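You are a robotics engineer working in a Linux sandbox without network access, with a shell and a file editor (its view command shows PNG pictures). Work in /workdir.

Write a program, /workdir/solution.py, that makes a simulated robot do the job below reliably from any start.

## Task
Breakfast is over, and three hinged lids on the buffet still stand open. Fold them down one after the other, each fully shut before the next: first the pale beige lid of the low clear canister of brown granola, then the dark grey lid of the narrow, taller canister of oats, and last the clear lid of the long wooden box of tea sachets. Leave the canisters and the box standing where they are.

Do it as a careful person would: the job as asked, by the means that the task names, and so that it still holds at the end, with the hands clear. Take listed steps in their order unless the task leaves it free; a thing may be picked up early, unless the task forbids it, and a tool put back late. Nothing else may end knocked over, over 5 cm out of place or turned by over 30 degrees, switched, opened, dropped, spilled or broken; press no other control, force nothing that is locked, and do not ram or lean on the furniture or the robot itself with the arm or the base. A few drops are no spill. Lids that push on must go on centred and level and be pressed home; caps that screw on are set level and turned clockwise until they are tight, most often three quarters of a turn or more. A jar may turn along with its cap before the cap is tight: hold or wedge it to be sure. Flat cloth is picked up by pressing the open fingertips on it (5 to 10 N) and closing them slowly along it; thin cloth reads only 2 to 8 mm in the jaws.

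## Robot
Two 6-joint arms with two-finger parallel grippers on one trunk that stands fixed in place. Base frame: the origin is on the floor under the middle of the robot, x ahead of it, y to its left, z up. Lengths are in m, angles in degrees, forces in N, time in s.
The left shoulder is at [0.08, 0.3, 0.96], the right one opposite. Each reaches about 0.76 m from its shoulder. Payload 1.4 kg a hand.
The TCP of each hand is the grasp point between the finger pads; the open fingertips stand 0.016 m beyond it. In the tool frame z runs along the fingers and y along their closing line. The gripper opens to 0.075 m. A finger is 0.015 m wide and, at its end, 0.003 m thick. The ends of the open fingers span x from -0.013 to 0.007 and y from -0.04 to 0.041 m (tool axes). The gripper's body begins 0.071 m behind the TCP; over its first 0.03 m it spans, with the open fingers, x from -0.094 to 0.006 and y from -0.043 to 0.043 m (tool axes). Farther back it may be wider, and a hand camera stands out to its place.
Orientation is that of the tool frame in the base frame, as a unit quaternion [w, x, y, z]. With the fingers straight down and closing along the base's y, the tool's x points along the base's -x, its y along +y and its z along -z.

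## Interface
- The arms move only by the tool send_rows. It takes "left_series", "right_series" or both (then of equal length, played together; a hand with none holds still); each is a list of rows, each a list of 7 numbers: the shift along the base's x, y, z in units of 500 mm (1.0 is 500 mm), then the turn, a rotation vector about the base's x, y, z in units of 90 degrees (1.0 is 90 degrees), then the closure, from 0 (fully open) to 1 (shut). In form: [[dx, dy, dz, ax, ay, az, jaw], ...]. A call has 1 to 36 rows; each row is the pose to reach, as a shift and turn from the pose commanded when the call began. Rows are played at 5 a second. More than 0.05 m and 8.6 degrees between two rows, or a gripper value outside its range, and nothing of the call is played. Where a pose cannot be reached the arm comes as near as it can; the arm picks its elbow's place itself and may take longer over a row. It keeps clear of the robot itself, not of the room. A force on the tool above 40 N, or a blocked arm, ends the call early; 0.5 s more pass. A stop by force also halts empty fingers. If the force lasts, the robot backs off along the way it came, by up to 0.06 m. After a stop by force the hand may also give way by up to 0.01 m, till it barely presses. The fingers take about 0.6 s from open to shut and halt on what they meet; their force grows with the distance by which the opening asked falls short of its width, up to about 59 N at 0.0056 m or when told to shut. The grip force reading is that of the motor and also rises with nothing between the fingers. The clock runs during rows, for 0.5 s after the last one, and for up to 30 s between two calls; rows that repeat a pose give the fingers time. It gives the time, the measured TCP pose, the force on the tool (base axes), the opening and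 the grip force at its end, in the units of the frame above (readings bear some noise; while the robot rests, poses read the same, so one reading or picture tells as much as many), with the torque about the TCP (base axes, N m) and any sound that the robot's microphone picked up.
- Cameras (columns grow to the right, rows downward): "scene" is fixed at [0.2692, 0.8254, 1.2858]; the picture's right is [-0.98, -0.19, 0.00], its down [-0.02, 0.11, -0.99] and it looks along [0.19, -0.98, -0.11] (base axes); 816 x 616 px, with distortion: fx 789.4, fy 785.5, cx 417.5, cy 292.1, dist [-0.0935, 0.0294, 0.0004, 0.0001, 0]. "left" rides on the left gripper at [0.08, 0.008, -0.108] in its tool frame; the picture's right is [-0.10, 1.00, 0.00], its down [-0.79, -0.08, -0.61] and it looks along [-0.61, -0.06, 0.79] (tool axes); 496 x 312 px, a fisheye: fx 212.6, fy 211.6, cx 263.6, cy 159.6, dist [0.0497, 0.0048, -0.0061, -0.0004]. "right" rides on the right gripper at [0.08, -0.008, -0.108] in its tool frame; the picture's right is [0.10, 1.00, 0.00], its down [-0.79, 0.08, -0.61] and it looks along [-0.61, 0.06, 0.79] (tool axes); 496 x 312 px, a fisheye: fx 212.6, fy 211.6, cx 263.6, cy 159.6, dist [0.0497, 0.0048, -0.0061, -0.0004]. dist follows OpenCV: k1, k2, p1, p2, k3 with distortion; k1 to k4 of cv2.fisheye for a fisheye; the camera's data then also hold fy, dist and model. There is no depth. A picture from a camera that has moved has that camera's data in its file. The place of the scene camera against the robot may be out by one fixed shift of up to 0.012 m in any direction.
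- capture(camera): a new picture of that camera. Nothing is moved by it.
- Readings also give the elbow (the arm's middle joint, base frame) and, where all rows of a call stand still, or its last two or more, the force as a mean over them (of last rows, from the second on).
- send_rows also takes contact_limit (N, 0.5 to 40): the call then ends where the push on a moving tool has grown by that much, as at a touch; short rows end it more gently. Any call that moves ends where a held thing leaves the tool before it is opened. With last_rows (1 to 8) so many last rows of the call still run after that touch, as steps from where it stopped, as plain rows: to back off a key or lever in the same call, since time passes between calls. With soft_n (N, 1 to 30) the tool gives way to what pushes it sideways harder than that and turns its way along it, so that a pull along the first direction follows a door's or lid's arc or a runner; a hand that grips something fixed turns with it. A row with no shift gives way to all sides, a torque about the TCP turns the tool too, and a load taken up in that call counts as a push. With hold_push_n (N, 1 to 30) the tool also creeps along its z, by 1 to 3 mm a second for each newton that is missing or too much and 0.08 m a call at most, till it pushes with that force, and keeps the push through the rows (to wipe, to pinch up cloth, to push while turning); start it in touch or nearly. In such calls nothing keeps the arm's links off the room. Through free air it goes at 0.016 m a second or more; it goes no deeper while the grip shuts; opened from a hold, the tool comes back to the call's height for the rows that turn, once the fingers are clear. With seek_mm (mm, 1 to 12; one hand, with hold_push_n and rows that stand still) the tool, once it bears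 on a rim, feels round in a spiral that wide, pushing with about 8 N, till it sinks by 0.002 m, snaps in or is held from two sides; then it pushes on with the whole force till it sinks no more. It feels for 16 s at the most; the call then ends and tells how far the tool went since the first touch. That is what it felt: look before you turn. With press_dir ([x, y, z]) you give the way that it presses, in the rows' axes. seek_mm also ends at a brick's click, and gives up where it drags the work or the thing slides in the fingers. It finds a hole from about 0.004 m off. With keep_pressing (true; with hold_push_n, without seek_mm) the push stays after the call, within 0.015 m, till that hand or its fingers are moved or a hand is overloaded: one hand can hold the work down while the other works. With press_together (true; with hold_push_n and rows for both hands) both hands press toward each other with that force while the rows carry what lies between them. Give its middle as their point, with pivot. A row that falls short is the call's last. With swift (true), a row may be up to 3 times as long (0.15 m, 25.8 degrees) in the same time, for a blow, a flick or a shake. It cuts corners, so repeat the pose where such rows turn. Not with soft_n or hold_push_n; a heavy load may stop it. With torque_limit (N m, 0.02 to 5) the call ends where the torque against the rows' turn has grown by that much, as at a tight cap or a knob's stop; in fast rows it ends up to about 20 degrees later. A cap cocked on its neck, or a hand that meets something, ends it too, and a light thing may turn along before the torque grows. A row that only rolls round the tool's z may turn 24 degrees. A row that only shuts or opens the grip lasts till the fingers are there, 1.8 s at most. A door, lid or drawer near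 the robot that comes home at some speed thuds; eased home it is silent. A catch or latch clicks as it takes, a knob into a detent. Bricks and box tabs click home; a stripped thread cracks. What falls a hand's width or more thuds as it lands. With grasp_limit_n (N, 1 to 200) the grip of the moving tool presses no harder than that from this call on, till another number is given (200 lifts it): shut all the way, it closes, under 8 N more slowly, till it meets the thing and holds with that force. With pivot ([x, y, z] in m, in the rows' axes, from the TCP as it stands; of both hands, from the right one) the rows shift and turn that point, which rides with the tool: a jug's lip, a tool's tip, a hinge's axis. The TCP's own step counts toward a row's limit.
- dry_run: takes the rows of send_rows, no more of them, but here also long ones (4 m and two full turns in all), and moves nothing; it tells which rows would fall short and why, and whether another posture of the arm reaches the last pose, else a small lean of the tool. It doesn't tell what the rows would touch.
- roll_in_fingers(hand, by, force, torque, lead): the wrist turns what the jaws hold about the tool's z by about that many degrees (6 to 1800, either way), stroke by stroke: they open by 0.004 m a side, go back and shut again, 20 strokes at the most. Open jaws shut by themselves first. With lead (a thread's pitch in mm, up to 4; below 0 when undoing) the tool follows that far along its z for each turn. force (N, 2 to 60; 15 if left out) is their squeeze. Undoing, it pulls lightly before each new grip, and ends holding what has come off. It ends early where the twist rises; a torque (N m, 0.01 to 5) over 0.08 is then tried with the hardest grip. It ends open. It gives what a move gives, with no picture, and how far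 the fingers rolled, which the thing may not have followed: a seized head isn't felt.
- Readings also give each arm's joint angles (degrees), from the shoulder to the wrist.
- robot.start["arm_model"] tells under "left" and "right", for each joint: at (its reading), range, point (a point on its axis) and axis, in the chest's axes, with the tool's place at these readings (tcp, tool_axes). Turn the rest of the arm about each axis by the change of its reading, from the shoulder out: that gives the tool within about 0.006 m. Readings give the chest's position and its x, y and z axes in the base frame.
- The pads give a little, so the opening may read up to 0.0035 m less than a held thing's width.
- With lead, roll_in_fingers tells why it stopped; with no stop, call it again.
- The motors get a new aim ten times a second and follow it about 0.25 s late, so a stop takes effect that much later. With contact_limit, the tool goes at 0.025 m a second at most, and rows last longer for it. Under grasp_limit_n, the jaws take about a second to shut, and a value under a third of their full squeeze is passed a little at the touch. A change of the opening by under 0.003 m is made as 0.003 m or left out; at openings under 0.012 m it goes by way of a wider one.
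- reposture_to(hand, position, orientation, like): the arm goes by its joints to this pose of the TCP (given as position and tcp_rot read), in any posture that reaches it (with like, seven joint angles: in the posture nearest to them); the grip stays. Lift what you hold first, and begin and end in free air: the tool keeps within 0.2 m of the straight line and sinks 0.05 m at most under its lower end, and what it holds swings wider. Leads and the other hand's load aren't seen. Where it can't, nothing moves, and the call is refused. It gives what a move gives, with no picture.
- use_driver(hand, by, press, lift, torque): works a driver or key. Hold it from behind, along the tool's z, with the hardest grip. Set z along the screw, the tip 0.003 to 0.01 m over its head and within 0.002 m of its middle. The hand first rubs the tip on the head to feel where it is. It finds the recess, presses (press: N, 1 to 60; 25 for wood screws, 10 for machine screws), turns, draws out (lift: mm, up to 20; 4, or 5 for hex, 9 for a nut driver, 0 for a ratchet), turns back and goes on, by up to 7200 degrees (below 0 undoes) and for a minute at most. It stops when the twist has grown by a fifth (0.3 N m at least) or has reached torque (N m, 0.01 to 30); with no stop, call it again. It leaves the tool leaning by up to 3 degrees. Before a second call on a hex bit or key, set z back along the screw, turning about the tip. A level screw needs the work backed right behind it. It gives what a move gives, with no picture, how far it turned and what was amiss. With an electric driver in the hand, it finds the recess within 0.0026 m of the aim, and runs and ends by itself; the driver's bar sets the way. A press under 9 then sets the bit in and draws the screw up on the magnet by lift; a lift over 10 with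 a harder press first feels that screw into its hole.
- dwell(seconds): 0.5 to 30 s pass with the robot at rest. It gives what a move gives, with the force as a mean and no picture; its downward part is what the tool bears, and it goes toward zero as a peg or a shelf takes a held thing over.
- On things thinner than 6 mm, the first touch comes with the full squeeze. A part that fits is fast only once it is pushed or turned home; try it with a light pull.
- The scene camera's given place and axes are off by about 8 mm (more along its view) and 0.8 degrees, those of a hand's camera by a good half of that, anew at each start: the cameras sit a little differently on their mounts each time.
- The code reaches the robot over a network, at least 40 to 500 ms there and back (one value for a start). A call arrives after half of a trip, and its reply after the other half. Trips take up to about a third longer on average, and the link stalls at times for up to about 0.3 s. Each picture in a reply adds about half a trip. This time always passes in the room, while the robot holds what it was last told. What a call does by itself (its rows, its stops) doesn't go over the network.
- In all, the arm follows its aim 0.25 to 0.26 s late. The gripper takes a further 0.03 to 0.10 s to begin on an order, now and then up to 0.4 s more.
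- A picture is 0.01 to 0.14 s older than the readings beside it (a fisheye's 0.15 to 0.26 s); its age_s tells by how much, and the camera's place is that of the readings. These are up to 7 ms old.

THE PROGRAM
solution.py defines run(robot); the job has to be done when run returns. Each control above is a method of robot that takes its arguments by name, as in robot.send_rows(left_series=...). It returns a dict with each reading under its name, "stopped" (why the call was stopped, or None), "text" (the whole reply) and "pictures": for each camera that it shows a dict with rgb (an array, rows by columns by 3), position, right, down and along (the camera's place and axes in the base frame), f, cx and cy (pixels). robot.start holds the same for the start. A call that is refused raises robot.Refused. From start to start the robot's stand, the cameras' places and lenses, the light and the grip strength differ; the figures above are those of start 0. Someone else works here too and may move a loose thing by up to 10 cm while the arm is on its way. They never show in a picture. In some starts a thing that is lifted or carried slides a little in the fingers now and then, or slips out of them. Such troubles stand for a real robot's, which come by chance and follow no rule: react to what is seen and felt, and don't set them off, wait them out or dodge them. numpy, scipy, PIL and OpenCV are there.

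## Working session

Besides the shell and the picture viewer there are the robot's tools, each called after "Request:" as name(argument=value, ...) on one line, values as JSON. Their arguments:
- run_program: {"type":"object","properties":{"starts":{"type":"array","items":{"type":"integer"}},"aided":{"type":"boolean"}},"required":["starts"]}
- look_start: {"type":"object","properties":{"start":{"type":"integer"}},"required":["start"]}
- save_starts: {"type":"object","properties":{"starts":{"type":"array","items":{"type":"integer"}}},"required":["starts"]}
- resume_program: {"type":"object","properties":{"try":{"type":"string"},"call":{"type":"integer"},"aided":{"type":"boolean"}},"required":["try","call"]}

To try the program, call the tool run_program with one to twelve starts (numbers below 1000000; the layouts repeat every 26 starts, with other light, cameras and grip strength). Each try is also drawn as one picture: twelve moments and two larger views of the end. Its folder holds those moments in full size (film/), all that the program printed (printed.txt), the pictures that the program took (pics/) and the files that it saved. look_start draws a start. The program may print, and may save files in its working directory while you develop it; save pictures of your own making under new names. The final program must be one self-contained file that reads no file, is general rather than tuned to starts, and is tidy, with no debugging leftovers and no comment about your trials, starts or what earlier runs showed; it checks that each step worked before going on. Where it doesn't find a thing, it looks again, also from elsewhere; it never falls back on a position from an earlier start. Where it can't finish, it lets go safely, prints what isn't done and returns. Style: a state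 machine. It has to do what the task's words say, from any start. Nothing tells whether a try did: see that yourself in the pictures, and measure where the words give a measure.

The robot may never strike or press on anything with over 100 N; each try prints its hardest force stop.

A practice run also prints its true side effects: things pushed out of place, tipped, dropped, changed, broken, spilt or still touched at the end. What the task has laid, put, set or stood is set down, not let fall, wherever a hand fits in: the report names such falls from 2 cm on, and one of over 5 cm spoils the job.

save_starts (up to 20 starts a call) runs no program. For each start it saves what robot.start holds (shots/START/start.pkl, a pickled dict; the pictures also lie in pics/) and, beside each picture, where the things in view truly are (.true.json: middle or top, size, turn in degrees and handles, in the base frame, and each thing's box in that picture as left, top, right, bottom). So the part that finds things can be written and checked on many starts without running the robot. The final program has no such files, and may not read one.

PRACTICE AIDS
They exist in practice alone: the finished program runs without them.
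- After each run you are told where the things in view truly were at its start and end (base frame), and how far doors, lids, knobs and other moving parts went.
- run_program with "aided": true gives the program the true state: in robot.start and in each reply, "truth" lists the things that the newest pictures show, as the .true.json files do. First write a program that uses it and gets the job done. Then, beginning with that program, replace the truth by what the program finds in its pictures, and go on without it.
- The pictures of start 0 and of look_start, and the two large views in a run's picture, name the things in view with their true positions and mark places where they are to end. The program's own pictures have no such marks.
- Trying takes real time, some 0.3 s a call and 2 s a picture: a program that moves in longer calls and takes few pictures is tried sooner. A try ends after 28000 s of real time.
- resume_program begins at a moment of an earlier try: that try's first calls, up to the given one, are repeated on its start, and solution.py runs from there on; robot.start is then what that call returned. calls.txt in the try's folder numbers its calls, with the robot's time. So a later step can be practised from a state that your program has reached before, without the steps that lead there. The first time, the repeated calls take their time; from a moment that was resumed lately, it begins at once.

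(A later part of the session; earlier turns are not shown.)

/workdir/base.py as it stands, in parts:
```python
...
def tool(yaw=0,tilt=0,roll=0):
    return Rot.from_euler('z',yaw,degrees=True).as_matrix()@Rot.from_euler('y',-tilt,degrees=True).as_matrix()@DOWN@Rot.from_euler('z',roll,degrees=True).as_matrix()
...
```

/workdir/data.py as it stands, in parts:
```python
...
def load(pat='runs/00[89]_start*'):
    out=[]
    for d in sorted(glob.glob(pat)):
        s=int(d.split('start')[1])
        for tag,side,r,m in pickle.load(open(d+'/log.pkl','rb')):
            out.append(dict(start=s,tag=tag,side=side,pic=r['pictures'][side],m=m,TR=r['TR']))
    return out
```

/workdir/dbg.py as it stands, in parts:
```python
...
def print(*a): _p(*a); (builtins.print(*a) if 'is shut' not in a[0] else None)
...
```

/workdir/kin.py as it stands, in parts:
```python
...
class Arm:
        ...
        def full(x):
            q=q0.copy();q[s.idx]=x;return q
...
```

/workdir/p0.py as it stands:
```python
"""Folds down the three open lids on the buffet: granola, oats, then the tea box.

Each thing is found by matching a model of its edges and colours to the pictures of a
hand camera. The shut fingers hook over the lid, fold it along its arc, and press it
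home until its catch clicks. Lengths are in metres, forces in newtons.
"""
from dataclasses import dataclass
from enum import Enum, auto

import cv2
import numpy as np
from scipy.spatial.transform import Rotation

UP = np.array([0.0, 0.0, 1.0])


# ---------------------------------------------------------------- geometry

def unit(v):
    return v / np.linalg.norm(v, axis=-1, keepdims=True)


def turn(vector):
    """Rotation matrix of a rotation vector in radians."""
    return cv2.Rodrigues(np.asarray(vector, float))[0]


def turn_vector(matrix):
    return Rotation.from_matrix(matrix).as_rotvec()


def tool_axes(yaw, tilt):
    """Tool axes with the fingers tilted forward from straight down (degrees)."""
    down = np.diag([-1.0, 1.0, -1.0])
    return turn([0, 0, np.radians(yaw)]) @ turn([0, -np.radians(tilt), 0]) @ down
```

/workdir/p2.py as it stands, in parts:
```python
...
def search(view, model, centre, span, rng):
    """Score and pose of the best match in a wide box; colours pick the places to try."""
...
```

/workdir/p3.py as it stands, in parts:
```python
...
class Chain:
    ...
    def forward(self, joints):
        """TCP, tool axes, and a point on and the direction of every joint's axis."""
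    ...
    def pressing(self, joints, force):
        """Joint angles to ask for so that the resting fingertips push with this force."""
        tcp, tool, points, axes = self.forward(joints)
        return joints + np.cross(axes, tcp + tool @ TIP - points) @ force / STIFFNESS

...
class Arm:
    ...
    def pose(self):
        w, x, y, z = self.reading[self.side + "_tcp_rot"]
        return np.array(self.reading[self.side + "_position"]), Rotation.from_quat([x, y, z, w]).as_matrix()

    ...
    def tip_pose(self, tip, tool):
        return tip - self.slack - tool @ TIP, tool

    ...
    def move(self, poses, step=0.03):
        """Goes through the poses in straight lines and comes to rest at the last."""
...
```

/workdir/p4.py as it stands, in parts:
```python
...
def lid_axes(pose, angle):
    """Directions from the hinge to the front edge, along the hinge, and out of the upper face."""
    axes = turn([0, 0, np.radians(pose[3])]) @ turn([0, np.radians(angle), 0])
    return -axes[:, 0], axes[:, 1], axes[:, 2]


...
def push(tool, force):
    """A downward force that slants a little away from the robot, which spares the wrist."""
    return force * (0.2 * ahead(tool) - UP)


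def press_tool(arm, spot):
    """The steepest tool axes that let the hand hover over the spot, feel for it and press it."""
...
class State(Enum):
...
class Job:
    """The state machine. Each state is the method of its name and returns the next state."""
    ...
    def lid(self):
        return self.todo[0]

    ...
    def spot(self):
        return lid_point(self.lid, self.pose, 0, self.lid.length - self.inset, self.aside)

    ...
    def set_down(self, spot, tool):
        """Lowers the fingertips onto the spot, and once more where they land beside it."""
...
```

```bash
cd /workdir && sed -n '/^tfold/,$p' runs/012_start2/out.txt | cut -c1-200 | sed 's/gran=-0.0 oats=-0.0//'; sed -n '/^tfold/,$p' runs/012_start1/out.txt | cut -c1-200| sed 's/gran=-0.0 oats=-0.0//'
```

```text
tfold
    l t 132.3 cmd [0.71  0.241 1.109] tilt 68 err [-3. -1.  5.] tip [0.719 0.238 1.101] F [-8.64, 1.05, -4.14] None []  tea =65.0
    l t 137.3 cmd [0.647 0.244 0.996] tilt 40 err [-0. -1.  6.] tip [0.652 0.242 0.985] F [-6.2, 0.51, -1.56] None []  tea =5.1
tcheck
    l t 139.0 cmd [0.611 0.248 1.063] tilt 46 err [ 1. -0. -3.] tip [0.618 0.245 1.043] F [3.87, -0.35, 1.96] None []  tea =3.2
    lean [ 2.8 -0.5  0. ] slack [0. 2. 0.]
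     track 0.84 [ 0.723  0.128  0.972 -0.077 39.981] shift [ 6. -1. -4.]
     track 0.99 [0.72  0.129 0.974 0.04  3.125] shift [ 3.  0. -2.]
tpress
    l t 144.7 cmd [0.643 0.241 0.99 ] tilt 46 err [6. 1. 8.] tip [0.657 0.243 0.982] F [7.93, -0.53, 3.42] None []  tea =2.5
    l t 147.1 cmd [0.637 0.24  0.99 ] tilt 46 err [7. 1. 8.] tip [0.651 0.242 0.982] F [10.13, -0.74, 4.34] None []  tea =2.5
    l t 148.8 cmd [0.632 0.242 0.968] tilt 43 err [14. -0. 29.] tip [0.654 0.243 0.981] F [0.34, 0.55, 3.39] None []  tea =2.4
    l t 150.2 cmd [0.626 0.243 0.954] tilt 40 err [22. -1. 42.] tip [0.655 0.242 0.98 ] F [0.48, 0.25, 5.3] None []  tea =2.3
    l t 151.7 cmd [0.619 0.243 0.94 ] tilt 37 err [30. -2. 55.] tip [0.656 0.242 0.979] F [0.69, -0.05, 6.6] None []  tea =2.2
    l t 153.1 cmd [0.611 0.244 0.926] tilt 35 err [36. -3. 68.] tip [0.655 0.243 0.979] F [-1.26, 0.32, 8.08] None []  tea =2.2
    l t 154.6 cmd [0.603 0.245 0.913] tilt 32 err [45. -3. 80.] tip [0.656 0.243 0.978] F [2.15, 0.06, 10.73] None []  tea =2.1
    l t 156.0 cmd [0.595 0.246 0.9  ] tilt 29 err [55. -4. 91.] tip [0.657 0.243 0.976] F [2.35, -0.19, 11.99] None []  tea =2.0
    l t 157.4 cmd [0.586 0.247 0.888] tilt 27 err [ 65.  -5. 102.] tip [0.659 0.243 0.975] F [-0.94, 0.22, 12.16] None []  tea =1.9
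    l t 158.9 cmd [0.578 0.248 0.876] tilt 24 err [ 74.  -5. 113.] tip [0.659 0.243 0.974] F [-0.14, -0.01, 14.34] None []  tea =1.9
    l t 160.3 cmd [0.568 0.249 0.865] tilt 21 err [ 84.  -7. 124.] tip [0.66  0.243 0.973] F [-0.3, 0.2, 15.7] None []  tea =1.8
    l t 161.8 cmd [0.559 0.25  0.855] tilt 19 err [ 94.  -7. 131.] tip [0.661 0.244 0.97 ] F [-0.09, 0.57, 17.45] None []  tea =1.8
    l t 163.2 cmd [0.549 0.251 0.844] tilt 16 err [107.  -8. 141.] tip [0.664 0.244 0.97 ] F [-0.09, 0.2, 18.46] None []  tea =1.7
    l t 164.7 cmd [0.539 0.252 0.835] tilt 13 err [118.  -8. 149.] tip [0.665 0.245 0.969] F [-0.49, -0.35, 19.98] None []  tea =1.7
    l t 166.1 cmd [0.529 0.253 0.826] tilt 11 err [128.  -9. 155.] tip [0.664 0.244 0.965] F [1.66, 0.06, 21.74] None []  tea =1.6
    l t 169.2 cmd [0.637 0.24  0.99 ] tilt 46 err [2. 2. 8.] tip [0.647 0.243 0.982] F [-8.11, 1.02, -2.85] None []  tea =2.5
tcheck
    l t 170.9 cmd [0.607 0.244 1.062] tilt 44 err [ 1.  2. -4.] tip [0.614 0.247 1.042] F [-4.19, 0.42, -2.9] None []  tea =2.6
    lean [ 2.9 -0.7  0. ] slack [0. 2. 1.]
     track 0.87 [ 0.722  0.128  0.971 -0.101 84.003] shift [ 3. -2. -3.]
     track 1.01 [0.719 0.129 0.974 0.191 2.766] shift [-0. -0. -0.]
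tpress
    l t 176.7 cmd [0.638 0.24  0.99 ] tilt 44 err [6. 2. 8.] tip [0.651 0.243 0.983] F [9.24, -0.81, 4.11] None []  tea =2.5
    l t 179.3 cmd [0.631 0.239 0.99 ] tilt 44 err [8. 2. 9.] tip [0.646 0.242 0.983] F [8.83, -0.7, 4.07] None []  tea =2.5
    l t 181.0 cmd [0.628 0.242 0.97 ] tilt 41 err [14. -0. 27.] tip [0.649 0.243 0.981] F [1.28, 0.2, 3.55] None []  tea =2.4
    l t 182.4 cmd [0.621 0.242 0.956] tilt 39 err [19. -1. 40.] tip [0.647 0.243 0.981] F [-1.46, 0.34, 4.06] None []  tea =2.3
    l t 183.9 cmd [0.615 0.243 0.943] tilt 36 err [26. -1. 53.] tip [0.648 0.243 0.98 ] F [-0.29, 0.39, 6.33] None []  tea =2.2
    l t 185.3 cmd [0.608 0.244 0.93 ] tilt 33 err [36. -2. 65.] tip [0.651 0.243 0.979] F [-3.7, 0.66, 6.51] None []  tea =2.1
    l t 186.8 cmd [0.6   0.244 0.917] tilt 31 err [42. -3. 77.] tip [0.65  0.243 0.978] F [-0.52, 0.13, 9.12] None []  tea =2.0
    l t 188.2 cmd [0.592 0.245 0.905] tilt 28 err [50. -3. 87.] tip [0.65  0.244 0.977] F [-1.93, 0.3, 11.05] None []  tea =1.9
    l t 189.7 cmd [0.584 0.246 0.893] tilt 26 err [60. -4. 99.] tip [0.652 0.244 0.976] F [-1.06, 0.39, 12.46] None []  tea =1.9
    l t 191.1 cmd [0.576 0.247 0.882] tilt 23 err [ 71.  -5. 109.] tip [0.655 0.244 0.975] F [0.04, -0.16, 14.41] None []  tea =1.8
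    l t 192.6 cmd [0.567 0.248 0.871] tilt 21 err [ 81.  -6. 119.] tip [0.656 0.244 0.974] F [-0.86, 0.14, 15.83] None []  tea =1.8
    l t 194.0 cmd [0.558 0.249 0.861] tilt 18 err [ 92.  -7. 126.] tip [0.658 0.243 0.971] F [2.92, 0.02, 17.61] None []  tea =1.7
    l t 195.5 cmd [0.549 0.25  0.851] tilt 15 err [101.  -8. 135.] tip [0.658 0.243 0.97 ] F [0.36, 0.47, 18.63] None []  tea =1.6
    l t 196.9 cmd [0.54  0.251 0.841] tilt 13 err [111.  -8. 144.] tip [0.659 0.244 0.97 ] F [-1.16, 0.28, 19.45] None []  tea =1.6
    l t 198.4 cmd [0.53  0.252 0.832] tilt 10 err [121.  -9. 148.] tip [0.658 0.244 0.964] F [-1.05, -0.07, 20.28] None ['heard: click']  tea =-0.0
    l t 199.8 cmd [0.521 0.253 0.824] tilt 8 err [130. -10. 153.] tip [0.658 0.245 0.962] F [0.9, 0.05, 22.92] None []  tea =-0.0
    l t 202.8 cmd [0.631 0.239 0.99 ] tilt 44 err [1. 1. 5.] tip [0.639 0.241 0.98 ] F [-9.29, 1.7, -2.74] None []  tea =-0.0
tcheck
    l t 204.6 cmd [0.602 0.243 1.063] tilt 42 err [ 0.  1. -1.] tip [0.608 0.245 1.046] F [-7.44, 0.91, -4.93] None []  tea =-0.0
    lean [ 2.8 -0.8  0. ] slack [1. 2. 1.]
     track 0.85 [ 0.722  0.128  0.972 -0.129 42.   ] shift [ 3. -1. -2.]
     track 1.01 [ 0.718  0.134  0.976 -0.384 -0.285] shift [-1.  4.  2.]
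twithdraw
    l t 210.9 cmd [0.28 0.23 1.22] tilt 52 err [ 3.  1. -3.] tip [0.292 0.231 1.203] F [0.13, 1.46, -3.2] None []  tea =-0.0
The lid of the tea box is shut.
SUM RA FI 138 IN 127 AP 83 83 FO CH 38 82 PR CH 32 85 WI FI 100 IN 95 AP 77 76 FO CH 32 84 PR CH 29 80 WI FI 69 IN 96 AP 67 67 FO CH 84 99 PR CH 87 101 PR CH 85 101 WI
tfold
    l t 133.7 cmd [0.764 0.185 1.116] tilt 84 err [-3. -2.  6.] tip [0.777 0.184 1.115] F [-11.36, 1.5, -3.29] None []  tea =65.0
    l t 138.7 cmd [0.699 0.192 0.997] tilt 54 err [ 4. -1.  0.] tip [0.712 0.192 0.983] F [10.78, -1.87, 2.9] None []  tea =2.5
tcheck
    l t 140.4 cmd [0.658 0.198 1.056] tilt 58 err [ 1.  0. -9.] tip [0.669 0.2   1.033] F [11.09, -1.47, 3.93] None []  tea =2.6
    lean [-2.2  0.4  0. ] slack [-0. -0.  0.]
     track 0.77 [ 0.77   0.068  0.974 -3.011 92.487] shift [ 1. -9. -5.]
     track 0.87 [ 0.766  0.072  0.978 -2.618 -1.442] shift [-3. -5. -2.]
tpress
    l t 145.6 cmd [0.692 0.189 0.992] tilt 58 err [-1.  2.  5.] tip [0.701 0.189 0.983] F [2.89, -0.26, 2.08] None []  tea =2.6
    l t 147.4 cmd [0.678 0.193 0.958] tilt 51 err [13. -2. 36.] tip [0.701 0.19  0.981] F [-3.78, 0.6, 1.98] None []  tea =2.4
    l t 149.1 cmd [0.671 0.195 0.94 ] tilt 48 err [20. -4. 54.] tip [0.701 0.189 0.979] F [0.58, 0.23, 5.38] None []  tea =2.3
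    l t 150.7 cmd [0.662 0.196 0.922] tilt 45 err [29. -4. 71.] tip [0.701 0.19  0.979] F [-2.39, 0.43, 6.48] None []  tea =2.2
    l t 152.1 cmd [0.653 0.198 0.905] tilt 42 err [39. -7. 87.] tip [0.702 0.189 0.977] F [-1.24, 0.08, 8.24] None []  tea =2.0
    l t 153.6 cmd [0.643 0.2   0.888] tilt 38 err [ 51.  -8. 102.] tip [0.703 0.19  0.975] F [-1.97, 0.23, 9.03] None []  tea =1.9
    l t 155.0 cmd [0.633 0.201 0.872] tilt 35 err [ 61.  -9. 117.] tip [0.703 0.19  0.975] F [0.92, -0.1, 12.0] None []  tea =1.9
    l t 156.4 cmd [0.622 0.203 0.856] tilt 32 err [ 73. -12. 131.] tip [0.704 0.19  0.974] F [-0.37, -0.17, 13.34] None []  tea =1.7
    l t 157.8 cmd [0.61  0.205 0.842] tilt 29 err [ 86. -14. 145.] tip [0.706 0.19  0.973] F [0.76, -0.27, 15.0] None []  tea =1.7
    l t 159.3 cmd [0.598 0.207 0.828] tilt 25 err [ 97. -16. 155.] tip [0.705 0.189 0.969] F [-0.03, 0.02, 16.15] None []  tea =1.6
    l t 160.7 cmd [0.586 0.209 0.815] tilt 22 err [110. -19. 166.] tip [0.705 0.189 0.967] F [1.85, 0.04, 18.94] None ['heard: click']  tea =-0.0
    l t 162.1 cmd [0.573 0.212 0.803] tilt 19 err [123. -21. 178.] tip [0.706 0.189 0.966] F [1.38, -0.45, 20.34] None []  tea =-0.0
    l t 165.6 cmd [0.692 0.189 0.992] tilt 58 err [-1.  1.  2.] tip [0.701 0.189 0.98 ] F [-2.69, 0.14, -0.52] None []  tea =-0.0
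tcheck
    l t 167.3 cmd [0.65  0.196 1.056] tilt 56 err [  2.   1. -10.] tip [0.661 0.195 1.031] F [0.36, 0.24, -2.06] None []  tea =-0.0
    lean [-2.1  0.4  0. ] slack [-0. -0.  0.]
     track 0.76 [ 0.77   0.064  0.974 -1.881 90.211] shift [ 4. -8. -4.]
     track 0.90 [ 0.764  0.07   0.978 -2.178  0.266] shift [-2. -2.  1.]
twithdraw
    l t 173.8 cmd [0.28 0.23 1.22] tilt 52 err [ 2. -0. -2.] tip [0.29  0.227 1.203] F [0.22, 0.88, -3.27] None []  tea =-0.0
The lid of the tea box is shut.
SUM RA FI 138 IN 124 AP 85 85 FO CH 33 74 PR CH 33 83 WI FI 90 IN 84 AP 78 78 FO CH 27 85 PR CH 27 82 WI FI 65 IN 94 AP 70 70 FO CH 77 87 PR CH 76 90 WI
```

```bash
cd /workdir && cat > a3.py <<'EOF'
import re,glob,pickle,numpy as np
for f in sorted(glob.glob('runs/0*/out.txt')):
    tag=None; rows=[]
    try: L=pickle.load(open(f.replace('out.txt','log.pkl'),'rb')); TR=L[-1]['TR']
    except Exception as e: TR=None
    out=[]
    for l in open(f):
        if re.match(r'^[got][a-z_]+$',l.strip()): tag=l.strip()
        m=re.search(r'tilt (\d+) err \[(.*?)\] tip \[(.*?)\] F (\[.*?\]|None).*click',l)
        if m:
            tip=np.array(m[3].split(),float); F=m[4]
            name={'g':'granola canister lid','o':'oats canister lid','t':'tea box lid'}[tag[0]]
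            piv=np.array(TR[name].get('pivot') or TR[name].get('hinge') or [np.nan]*3) if TR else np.full(3,np.nan)
            if TR and np.isnan(piv[0]):
                piv=np.array([v for k,v in TR[name].items() if isinstance(v,list) and len(v)==3][-1])
            Fz=eval(F)[2] if F!='None' else np.nan
            out.append('%s lever %.0f y %.0f Fz %.1f'%(tag[:2],(piv[0]-tip[0])*1e3,(tip[1]-piv[1])*1e3,Fz))
    print(f[5:-8].ljust(12),' | '.join(out))
print(TR['tea box lid'],TR['oats canister lid'],TR['granola canister lid'])
EOF
python3 a3.py
```

```text
009_start1   
009_start13  
009_start19  
009_start21  
009_start3   
009_start7   
009_start8   
009_start9   
010_start1   gp lever 121 y -1 Fz 4.9 | op lever 95 y 7 Fz 8.4 | tp lever 43 y 115 Fz 19.4
010_start21  gp lever 128 y -2 Fz 11.4 | op lever 97 y -7 Fz 11.5 | tp lever 57 y 116 Fz 19.7
010_start3   gp lever 121 y 0 Fz 3.8 | op lever 96 y 11 Fz 11.4 | tp lever 60 y 112 Fz 7.0
011_start1   gp lever 125 y -1 Fz 6.3 | op lever 146 y 14 Fz 5.7
011_start21  gp lever 135 y -2 Fz 11.2 | op lever 110 y -8 Fz 6.7
012_start1   gp lever 124 y -3 Fz 4.5 | op lever 107 y -4 Fz 5.8 | tp lever 56 y 115 Fz 18.9
012_start2   gp lever 124 y 6 Fz 2.5 | op lever 117 y -8 Fz 7.3 | tp lever 53 y 120 Fz 20.3
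012_start21  gp lever 135 y -3 Fz 8.8 | op lever 102 y -2 Fz 9.9 | tp lever 61 y 115 Fz 20.5
{'name': 'tea box lid', 'centre': [0.664, 0.125, 0.98], 'handles': [[0.611, 0.126, 0.98]], 'moves': 'turns', 'axis': [0.02, 1.0, 0.0], 'pivot': [0.711, 0.124, 0.979], 'now': -0.0, 'shut_open': [0.0, 100.0]} {'name': 'oats canister lid', 'centre': [0.528, -0.01, 1.107], 'handles': [[0.458, -0.01, 1.107]], 'moves': 'turns', 'axis': [0.0, 1.0, 0.0], 'pivot': [0.593, -0.01, 1.102], 'now': -0.0, 'shut_open': [0.0, 150.0]} {'name': 'granola canister lid', 'centre': [0.458, 0.13, 0.981], 'handles': [[0.378, 0.13, 0.981]], 'moves': 'turns', 'axis': [0.0, 1.0, 0.0], 'pivot': [0.533, 0.13, 0.976], 'now': -0.0, 'shut_open': [0.0, 150.0]}
```

```bash
cd /workdir && ls runs/009_start1 runs/008_start2; for s in 009_start1 009_start21 009_start13 009_start3 008_start2; do echo == $s; f=runs/$s/out.txt; [ -f $f ] || f=runs/$s/printed.txt; grep -n -B7 -i "click" $f | tail -9 | cut -c1-210; done
```

```text
runs/008_start2:
all.pkl
calls.txt
film
film.png
log.pkl
pics
printed.txt
solution.py

runs/009_start1:
all.pkl
calls.txt
film
film.png
log.pkl
out.txt
pics
printed.txt
solution.py
== 009_start1
--
40-q0 [10. 55. 32. 44. 90. -0.] tip [0.694  0.185  0.9879]
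41-F=4 left t 101.3 cmd [0.667 0.19  0.962] err [13.9 -1.3 34.9] [-1.2 -6.3  0.1] F [-4.1, 0.8, 1.7] None  gran=-0.0 oats=-0.0 tea =2.3
42-F=6 left t 102.8 cmd [0.658 0.191 0.944] err [23.5 -3.6 51.1] [-1.8 -9.9  0.1] F [-2.1, 1.7, 4.1] None  gran=-0.0 oats=-0.0 tea =2.1
43-F=8 left t 104.2 cmd [0.649 0.193 0.928] err [34.1 -5.3 66.7] [ -2.3 -13.5   0.2] F [3.6, 0.1, 9.1] None  gran=-0.0 oats=-0.0 tea =2.0
44-F=10 left t 105.7 cmd [0.64  0.195 0.912] err [39.8 -6.3 81.4] [ -2.6 -15.7   0.2] F [-4.5, 1.1, 8.0] None  gran=-0.0 oats=-0.0 tea =1.8
45-F=12 left t 107.1 cmd [0.629 0.196 0.897] err [50.3 -8.2 94.9] [ -3.3 -19.    0.2] F [-3.6, 0.7, 9.9] None  gran=-0.0 oats=-0.0 tea =1.7
46-F=14 left t 108.5 cmd [0.618 0.198 0.882] err [ 59.   -9.8 106.3] [ -3.7 -21.4   0.1] F [-4.5, 0.7, 10.8] None  gran=-0.0 oats=-0.0 tea =-0.0
47:       ['heard: click']
== 009_start21
--
51-F=16 left t 108.0 cmd [0.574 0.244 0.923] err [ 6.4 -0.2 14.2] [-0.1 -2.6  0.1] F [4.0, 0.0, 4.5] None  gran=-0.0 oats=-0.0 tea =2.3 can=[0.46, 0.13, 0.938] -90.0 0
52-F=18 left t 109.4 cmd [0.565 0.245 0.913] err [11.8 -0.5 22.2] [-0.4 -4.8  0.1] F [4.1, -0.3, 6.1] None  gran=-0.0 oats=-0.0 tea =2.1 can=[0.46, 0.13, 0.938] -90.0 0
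53-F=20 left t 110.8 cmd [0.556 0.246 0.904] err [16.5 -1.2 29.9] [-0.5 -6.2  0.1] F [-6.3, 0.6, 3.4] None  gran=-0.0 oats=-0.0 tea =2.2 can=[0.46, 0.13, 0.938] -90.0 0
54-F=22 left t 112.2 cmd [0.547 0.247 0.894] err [22.  -1.6 37.3] [-0.5 -8.1  0.1] F [-1.9, 0.4, 8.5] None  gran=-0.0 oats=-0.0 tea =2.0 can=[0.46, 0.13, 0.938] -90.0 0
55-F=24 left t 113.6 cmd [0.538 0.248 0.886] err [28.1 -2.  44.3] [ -0.7 -10.    0. ] F [-2.9, 1.0, 8.3] None  gran=-0.0 oats=-0.0 tea =1.8 can=[0.46, 0.13, 0.938] -90.0 0
56-F=26 left t 115.0 cmd [0.528 0.249 0.878] err [35.4 -2.1 50.7] [ -0.7 -12.3   0. ] F [-3.1, -0.5, 9.8] None  gran=-0.0 oats=-0.0 tea =1.7 can=[0.46, 0.13, 0.938] -90.0 0
57-F=28 left t 116.4 cmd [0.518 0.25  0.871] err [42.5 -2.7 54.6] [ -0.9 -14.4  -0.1] F [1.1, -0.5, 13.1] None  gran=-0.0 oats=-0.0 tea =-0.0 can=[0.46, 0.13, 0.938] -90.0 0
58:       ['heard: click']
== 009_start13
--
40-touch left t 108.9 cmd [0.681 0.187 0.993] err [0.3 0.6 6. ] [-0.1 -0.8  0.1] F [2.3, -0.7, 1.4] None  gran=-0.0 oats=-0.0 tea =2.9
41-q0 [10. 55. 32. 44. 90. -0.] tip [0.6932 0.1859 0.988 ]
42-F=4 left t 110.9 cmd [0.666 0.19  0.963] err [14.9 -2.4 33.8] [-1.1 -6.3 -0. ] F [-4.2, 0.3, 2.1] None  gran=-0.0 oats=-0.0 tea =2.2
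43-F=6 left t 112.5 cmd [0.658 0.192 0.945] err [23.4 -3.6 50. ] [-1.8 -9.6  0. ] F [1.7, -0.4, 6.5] None  gran=-0.0 oats=-0.0 tea =2.0
44-F=8 left t 114.0 cmd [0.649 0.193 0.929] err [30.7 -5.3 65.5] [ -2.3 -12.8  -0. ] F [-4.2, 1.2, 6.2] None  gran=-0.0 oats=-0.0 tea =1.8
45-F=10 left t 115.6 cmd [0.639 0.195 0.913] err [40.2 -6.3 79.9] [ -3.  -15.8  -0.1] F [1.5, 0.0, 9.5] None  gran=-0.0 oats=-0.0 tea =1.6
46-F=12 left t 117.2 cmd [0.629 0.197 0.898] err [47.4 -8.3 91.9] [ -3.2 -17.9   0. ] F [-1.0, 0.4, 10.5] None  gran=-0.0 oats=-0.0 tea =-0.0
47:       ['heard: click']
== 009_start3
--
36-fold left t 84.9 cmd [0.634 0.286 1.004] err [0.4 0.  3.5] [ 0.  -0.5  0. ] F [1.6, 0.1, 0.7] None  gran=-0.0 oats=-0.0 tea =4.0
37-up left t 86.6 cmd [0.632 0.286 1.069] err [ 0.5  0.1 -7.8] [-0.   1.  -0.2] F [0.5, -0.9, -0.4] None  gran=-0.0 oats=-0.0 tea =4.0
38-touch left t 90.1 cmd [0.634 0.286 0.994] err [ 0.2  0.2 10. ] [-0.1 -1.3 -0.1] F [-6.0, -0.1, -1.4] None  gran=-0.0 oats=-0.0 tea =2.5
39-q0 [ 1. 52. 29. 60. 90. -0.] tip [0.6445 0.2852 0.9917]
40-F=4 left t 91.7 cmd [0.622 0.286 0.977] err [12.5 -0.5 25.1] [-0.2 -5.2 -0. ] F [4.4, -0.8, 5.9] None  gran=-0.0 oats=-0.0 tea =1.7
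41-F=6 left t 93.0 cmd [0.615 0.286 0.965] err [19.1 -0.6 37.3] [-0.2 -8.  -0. ] F [2.1, -0.2, 5.5] None  gran=-0.0 oats=-0.0 tea =1.8
42-F=8 left t 94.4 cmd [0.608 0.287 0.952] err [26.1 -0.6 46.5] [ -0.3 -10.4  -0. ] F [3.4, -0.1, 8.8] None  gran=-0.0 oats=-0.0 tea =-0.0
43:       ['heard: click']
== 008_start2
--
39-F=4 left t 94.5 cmd [0.621 0.238 0.975] err [11.2 -1.2 23.9] [-0.4 -5.  -0. ] F [3.2, 0.5, 4.5] None  gran=-0.0 oats=-0.0 tea =2.3
40-F=6 left t 95.9 cmd [0.615 0.239 0.962] err [17.6 -1.6 35.6] [-0.6 -7.7  0.1] F [0.9, 0.7, 5.7] None  gran=-0.0 oats=-0.0 tea =2.1
41-F=8 left t 97.3 cmd [0.608 0.24  0.95 ] err [24.5 -1.2 46.6] [ -0.9 -10.    0.1] F [0.4, -0.1, 7.4] None  gran=-0.0 oats=-0.0 tea =2.0
42-F=10 left t 98.8 cmd [0.601 0.24  0.938] err [31.4 -2.8 58. ] [ -1.1 -12.7   0. ] F [1.4, 0.2, 9.4] None  gran=-0.0 oats=-0.0 tea =1.9
43-F=12 left t 100.2 cmd [0.593 0.241 0.927] err [38.  -3.2 68.2] [ -1.3 -15.    0. ] F [-2.9, 0.6, 8.7] None  gran=-0.0 oats=-0.0 tea =1.8
44-F=14 left t 101.7 cmd [0.585 0.242 0.916] err [45.3 -4.  77.5] [ -1.5 -17.4   0. ] F [-3.4, 0.4, 10.0] None  gran=-0.0 oats=-0.0 tea =1.7
45-F=16 left t 103.1 cmd [0.577 0.243 0.906] err [53.1 -4.8 85.2] [ -1.7 -19.6   0.1] F [-4.1, 1.0, 12.1] None  gran=-0.0 oats=-0.0 tea =-0.0
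46:       ['heard: click']
```

```bash
cd /workdir && ls runs/012_start2/film; for s in 012_start21 010_start3; do sed -n '/^tcheck/,/^twithdraw/p' runs/$s/out.txt | cut -c1-200 | sed 's/gran=-0.0 oats=-0.0//' | head -22; done
```

```text
00_0s.png
01_16s.png
02_42s.png
03_53s.png
04_75s.png
05_88s.png
06_106s.png
07_117s.png
08_145s.png
09_162s.png
10_191s.png
11_211s.png
tcheck
    l t 135.3 cmd [0.598 0.246 1.088] tilt 46 err [ 3. -0. -2.] tip [0.61  0.244 1.055] F [7.85, -1.15, 4.59] None []  tea =2.6
    lean [1.1 5.7 0. ] slack [ -4.   1. -14.]
     track 0.88 [ 0.718  0.127  0.979 -0.51  44.085] shift [10. -2. -8.]
     track 1.02 [ 0.717  0.129  0.982 -0.148  2.554] shift [ 8.  0. -6.]
tpress
    l t 140.9 cmd [0.645 0.242 1.012] tilt 48 err [ 3. -1. 11.] tip [0.652 0.241 0.993] F [6.8, -0.78, 4.76] None []  tea =2.5
    l t 143.3 cmd [0.641 0.243 1.012] tilt 48 err [ 3. -2. 11.] tip [0.648 0.241 0.993] F [4.44, -0.42, 3.61] None []  tea =2.5
    l t 144.9 cmd [0.633 0.242 0.991] tilt 44 err [11. -2. 29.] tip [0.648 0.24  0.991] F [-2.52, 0.0, 2.51] None []  tea =2.4
    l t 146.3 cmd [0.627 0.243 0.976] tilt 41 err [18. -3. 43.] tip [0.648 0.24  0.99 ] F [-0.41, 0.1, 5.17] None []  tea =2.3
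    l t 147.7 cmd [0.62  0.243 0.962] tilt 39 err [24. -3. 56.] tip [0.648 0.24  0.989] F [-0.87, 0.16, 6.45] None []  tea =2.2
    l t 149.1 cmd [0.613 0.244 0.948] tilt 36 err [32. -4. 70.] tip [0.648 0.24  0.988] F [0.31, -0.17, 9.2] None []  tea =2.1
    l t 150.4 cmd [0.605 0.245 0.935] tilt 33 err [42. -5. 81.] tip [0.65  0.24  0.986] F [-2.56, 0.44, 9.43] None []  tea =2.0
    l t 151.8 cmd [0.597 0.246 0.922] tilt 30 err [50. -6. 93.] tip [0.65  0.24  0.985] F [-3.61, 0.36, 10.46] None []  tea =1.9
    l t 153.2 cmd [0.589 0.247 0.909] tilt 28 err [ 59.  -8. 105.] tip [0.651 0.239 0.984] F [-4.36, 0.7, 11.56] None []  tea =1.9
    l t 154.6 cmd [0.58  0.248 0.897] tilt 25 err [ 68.  -8. 116.] tip [0.651 0.24  0.983] F [-0.11, -0.06, 15.37] None []  tea =1.8
    l t 156.0 cmd [0.571 0.248 0.885] tilt 22 err [ 76.  -8. 125.] tip [0.65  0.24  0.981] F [-2.41, 0.17, 16.52] None []  tea =1.7
    l t 157.4 cmd [0.561 0.249 0.875] tilt 19 err [ 86. -10. 134.] tip [0.651 0.24  0.979] F [-3.48, 0.31, 17.36] None []  tea =1.6
    l t 158.8 cmd [0.552 0.25  0.864] tilt 16 err [ 95. -11. 142.] tip [0.65  0.239 0.976] F [1.06, -0.11, 20.49] None ['heard: click']  tea =-0.0
    l t 160.2 cmd [0.542 0.251 0.854] tilt 14 err [105. -12. 150.] tip [0.65  0.24  0.975] F [0.25, 0.28, 22.2] None []  tea =-0.0
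    l t 161.6 cmd [0.531 0.252 0.845] tilt 11 err [116. -13. 154.] tip [0.65  0.239 0.969] F [1.14, -0.5, 23.47] None []  tea =-0.0
    l t 164.6 cmd [0.641 0.243 1.012] tilt 48 err [ 3. -1.  8.] tip [0.647 0.242 0.989] F [-8.7, 0.57, -3.58] None []  tea =-0.0
tcheck
    l t 110.9 cmd [0.638 0.29  1.078] tilt 50 err [-1.  1. -7.] tip [0.645 0.29  1.05 ] F [3.74, 0.24, 1.37] None []  tea =5.4
    lean [0.7 1.8 0. ] slack [-1.  0. -4.]
     track 0.86 [0.712 0.173 0.982 0.47  5.174] shift [ 4. -5. -1.]
tpress
    l t 113.8 cmd [0.643 0.284 1.032] tilt 50 err [-1.  1. -7.] tip [0.649 0.286 1.004] F [9.46, 0.39, 3.46] None []  tea =5.4
    l t 115.6 cmd [0.644 0.283 1.003] tilt 50 err [3. 1. 1.] tip [0.655 0.285 0.983] F [7.83, 0.47, 3.26] None []  tea =2.5
    l t 117.4 cmd [0.632 0.285 0.969] tilt 44 err [15.  1. 32.] tip [0.653 0.286 0.981] F [-1.26, -0.2, 2.91] None []  tea =2.1
    l t 118.7 cmd [0.623 0.285 0.953] tilt 41 err [22. -0. 47.] tip [0.652 0.285 0.98 ] F [-2.21, 0.01, 4.91] None []  tea =1.9
    l t 120.1 cmd [0.613 0.285 0.938] tilt 37 err [31.  0. 60.] tip [0.651 0.286 0.977] F [-1.19, -0.4, 6.95] None ['heard: click']  tea =-0.0
    l t 121.8 cmd [0.644 0.283 1.003] tilt 50 err [ 2.  1. -2.] tip [0.653 0.285 0.981] F [2.48, 0.48, 0.86] None []  tea =-0.0
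tcheck
    l t 123.5 cmd [0.643 0.284 1.077] tilt 50 err [-1.  2.  2.] tip [0.649 0.286 1.059] F [-7.5, -0.25, -3.73] None []  tea =-0.0
    lean [0.8 1.8 0. ] slack [-1.  0. -5.]
     track 0.73 [0.709 0.177 0.983 0.629 0.068] shift [-3.  4.  1.]
twithdraw
```

```bash
cd /workdir && sed -i 's/return force \* (0.2 \* ahead(tool) - UP)/return force * (0.06 * ahead(tool) - UP)/' p4.py && cat > edge.py <<'EOF'
# find where the tea lid's edge truly is against the estimate
_press = Job.do_press
def _ep(self):
    if self.lid.name != 'tea box' or getattr(self, 'probed', 0): return _press(self)
    self.probed = 1; arm = self.arm; res = []
    for inset in (0.014, 0.010, 0.006, 0.002, -0.002, -0.006, -0.010, -0.014):
        self.inset = inset; spot = self.spot(); tool = press_tool(arm, spot)
        arm.move([arm.tip_pose(spot + UP * 0.025, tool)])
        self.set_down(spot, tool)
        touch, joints = arm.aim, arm.joints(); t0 = arm.tip()
        offset = arm.pose()[0] - arm.chain.forward(joints)[0]
        tcp, axes = arm.chain.forward(arm.chain.pressing(joints, push(tool, 5)))[:2]
        arm.move([(tcp + offset, axes)], step=0.01)
        t1 = arm.tip(); arm.move([touch, (touch[0] + UP * 0.03, touch[1])], step=0.02)
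        ri = (self.lid.length - (t0 - self.pose[:3]) @ lid_axes(self.pose, 0)[0])
        res.append('%.0f:%.0f/%.0f' % (ri * 1e3, (t0 - spot)[2] * 1e3, (t1 - spot)[2] * 1e3))
        if (t1 - t0)[2] < -0.012 or arm.clicked: break
    print('EDGE est-true x %.0f' % ((self.pose[0] - _TR['tea box lid']['pivot'][0]) * 1e3), 'tilt %.0f' % np.degrees(np.arccos(-tool[2, 2])), ' '.join(res), arm.clicked)
    self.inset = 0.016
    return State.CHECK
Job.do_press = _ep
EOF
cat p0.py p1.py p2.py p3.py p4.py dbg.py edge.py > solution.py
```

```text
(no output)
```

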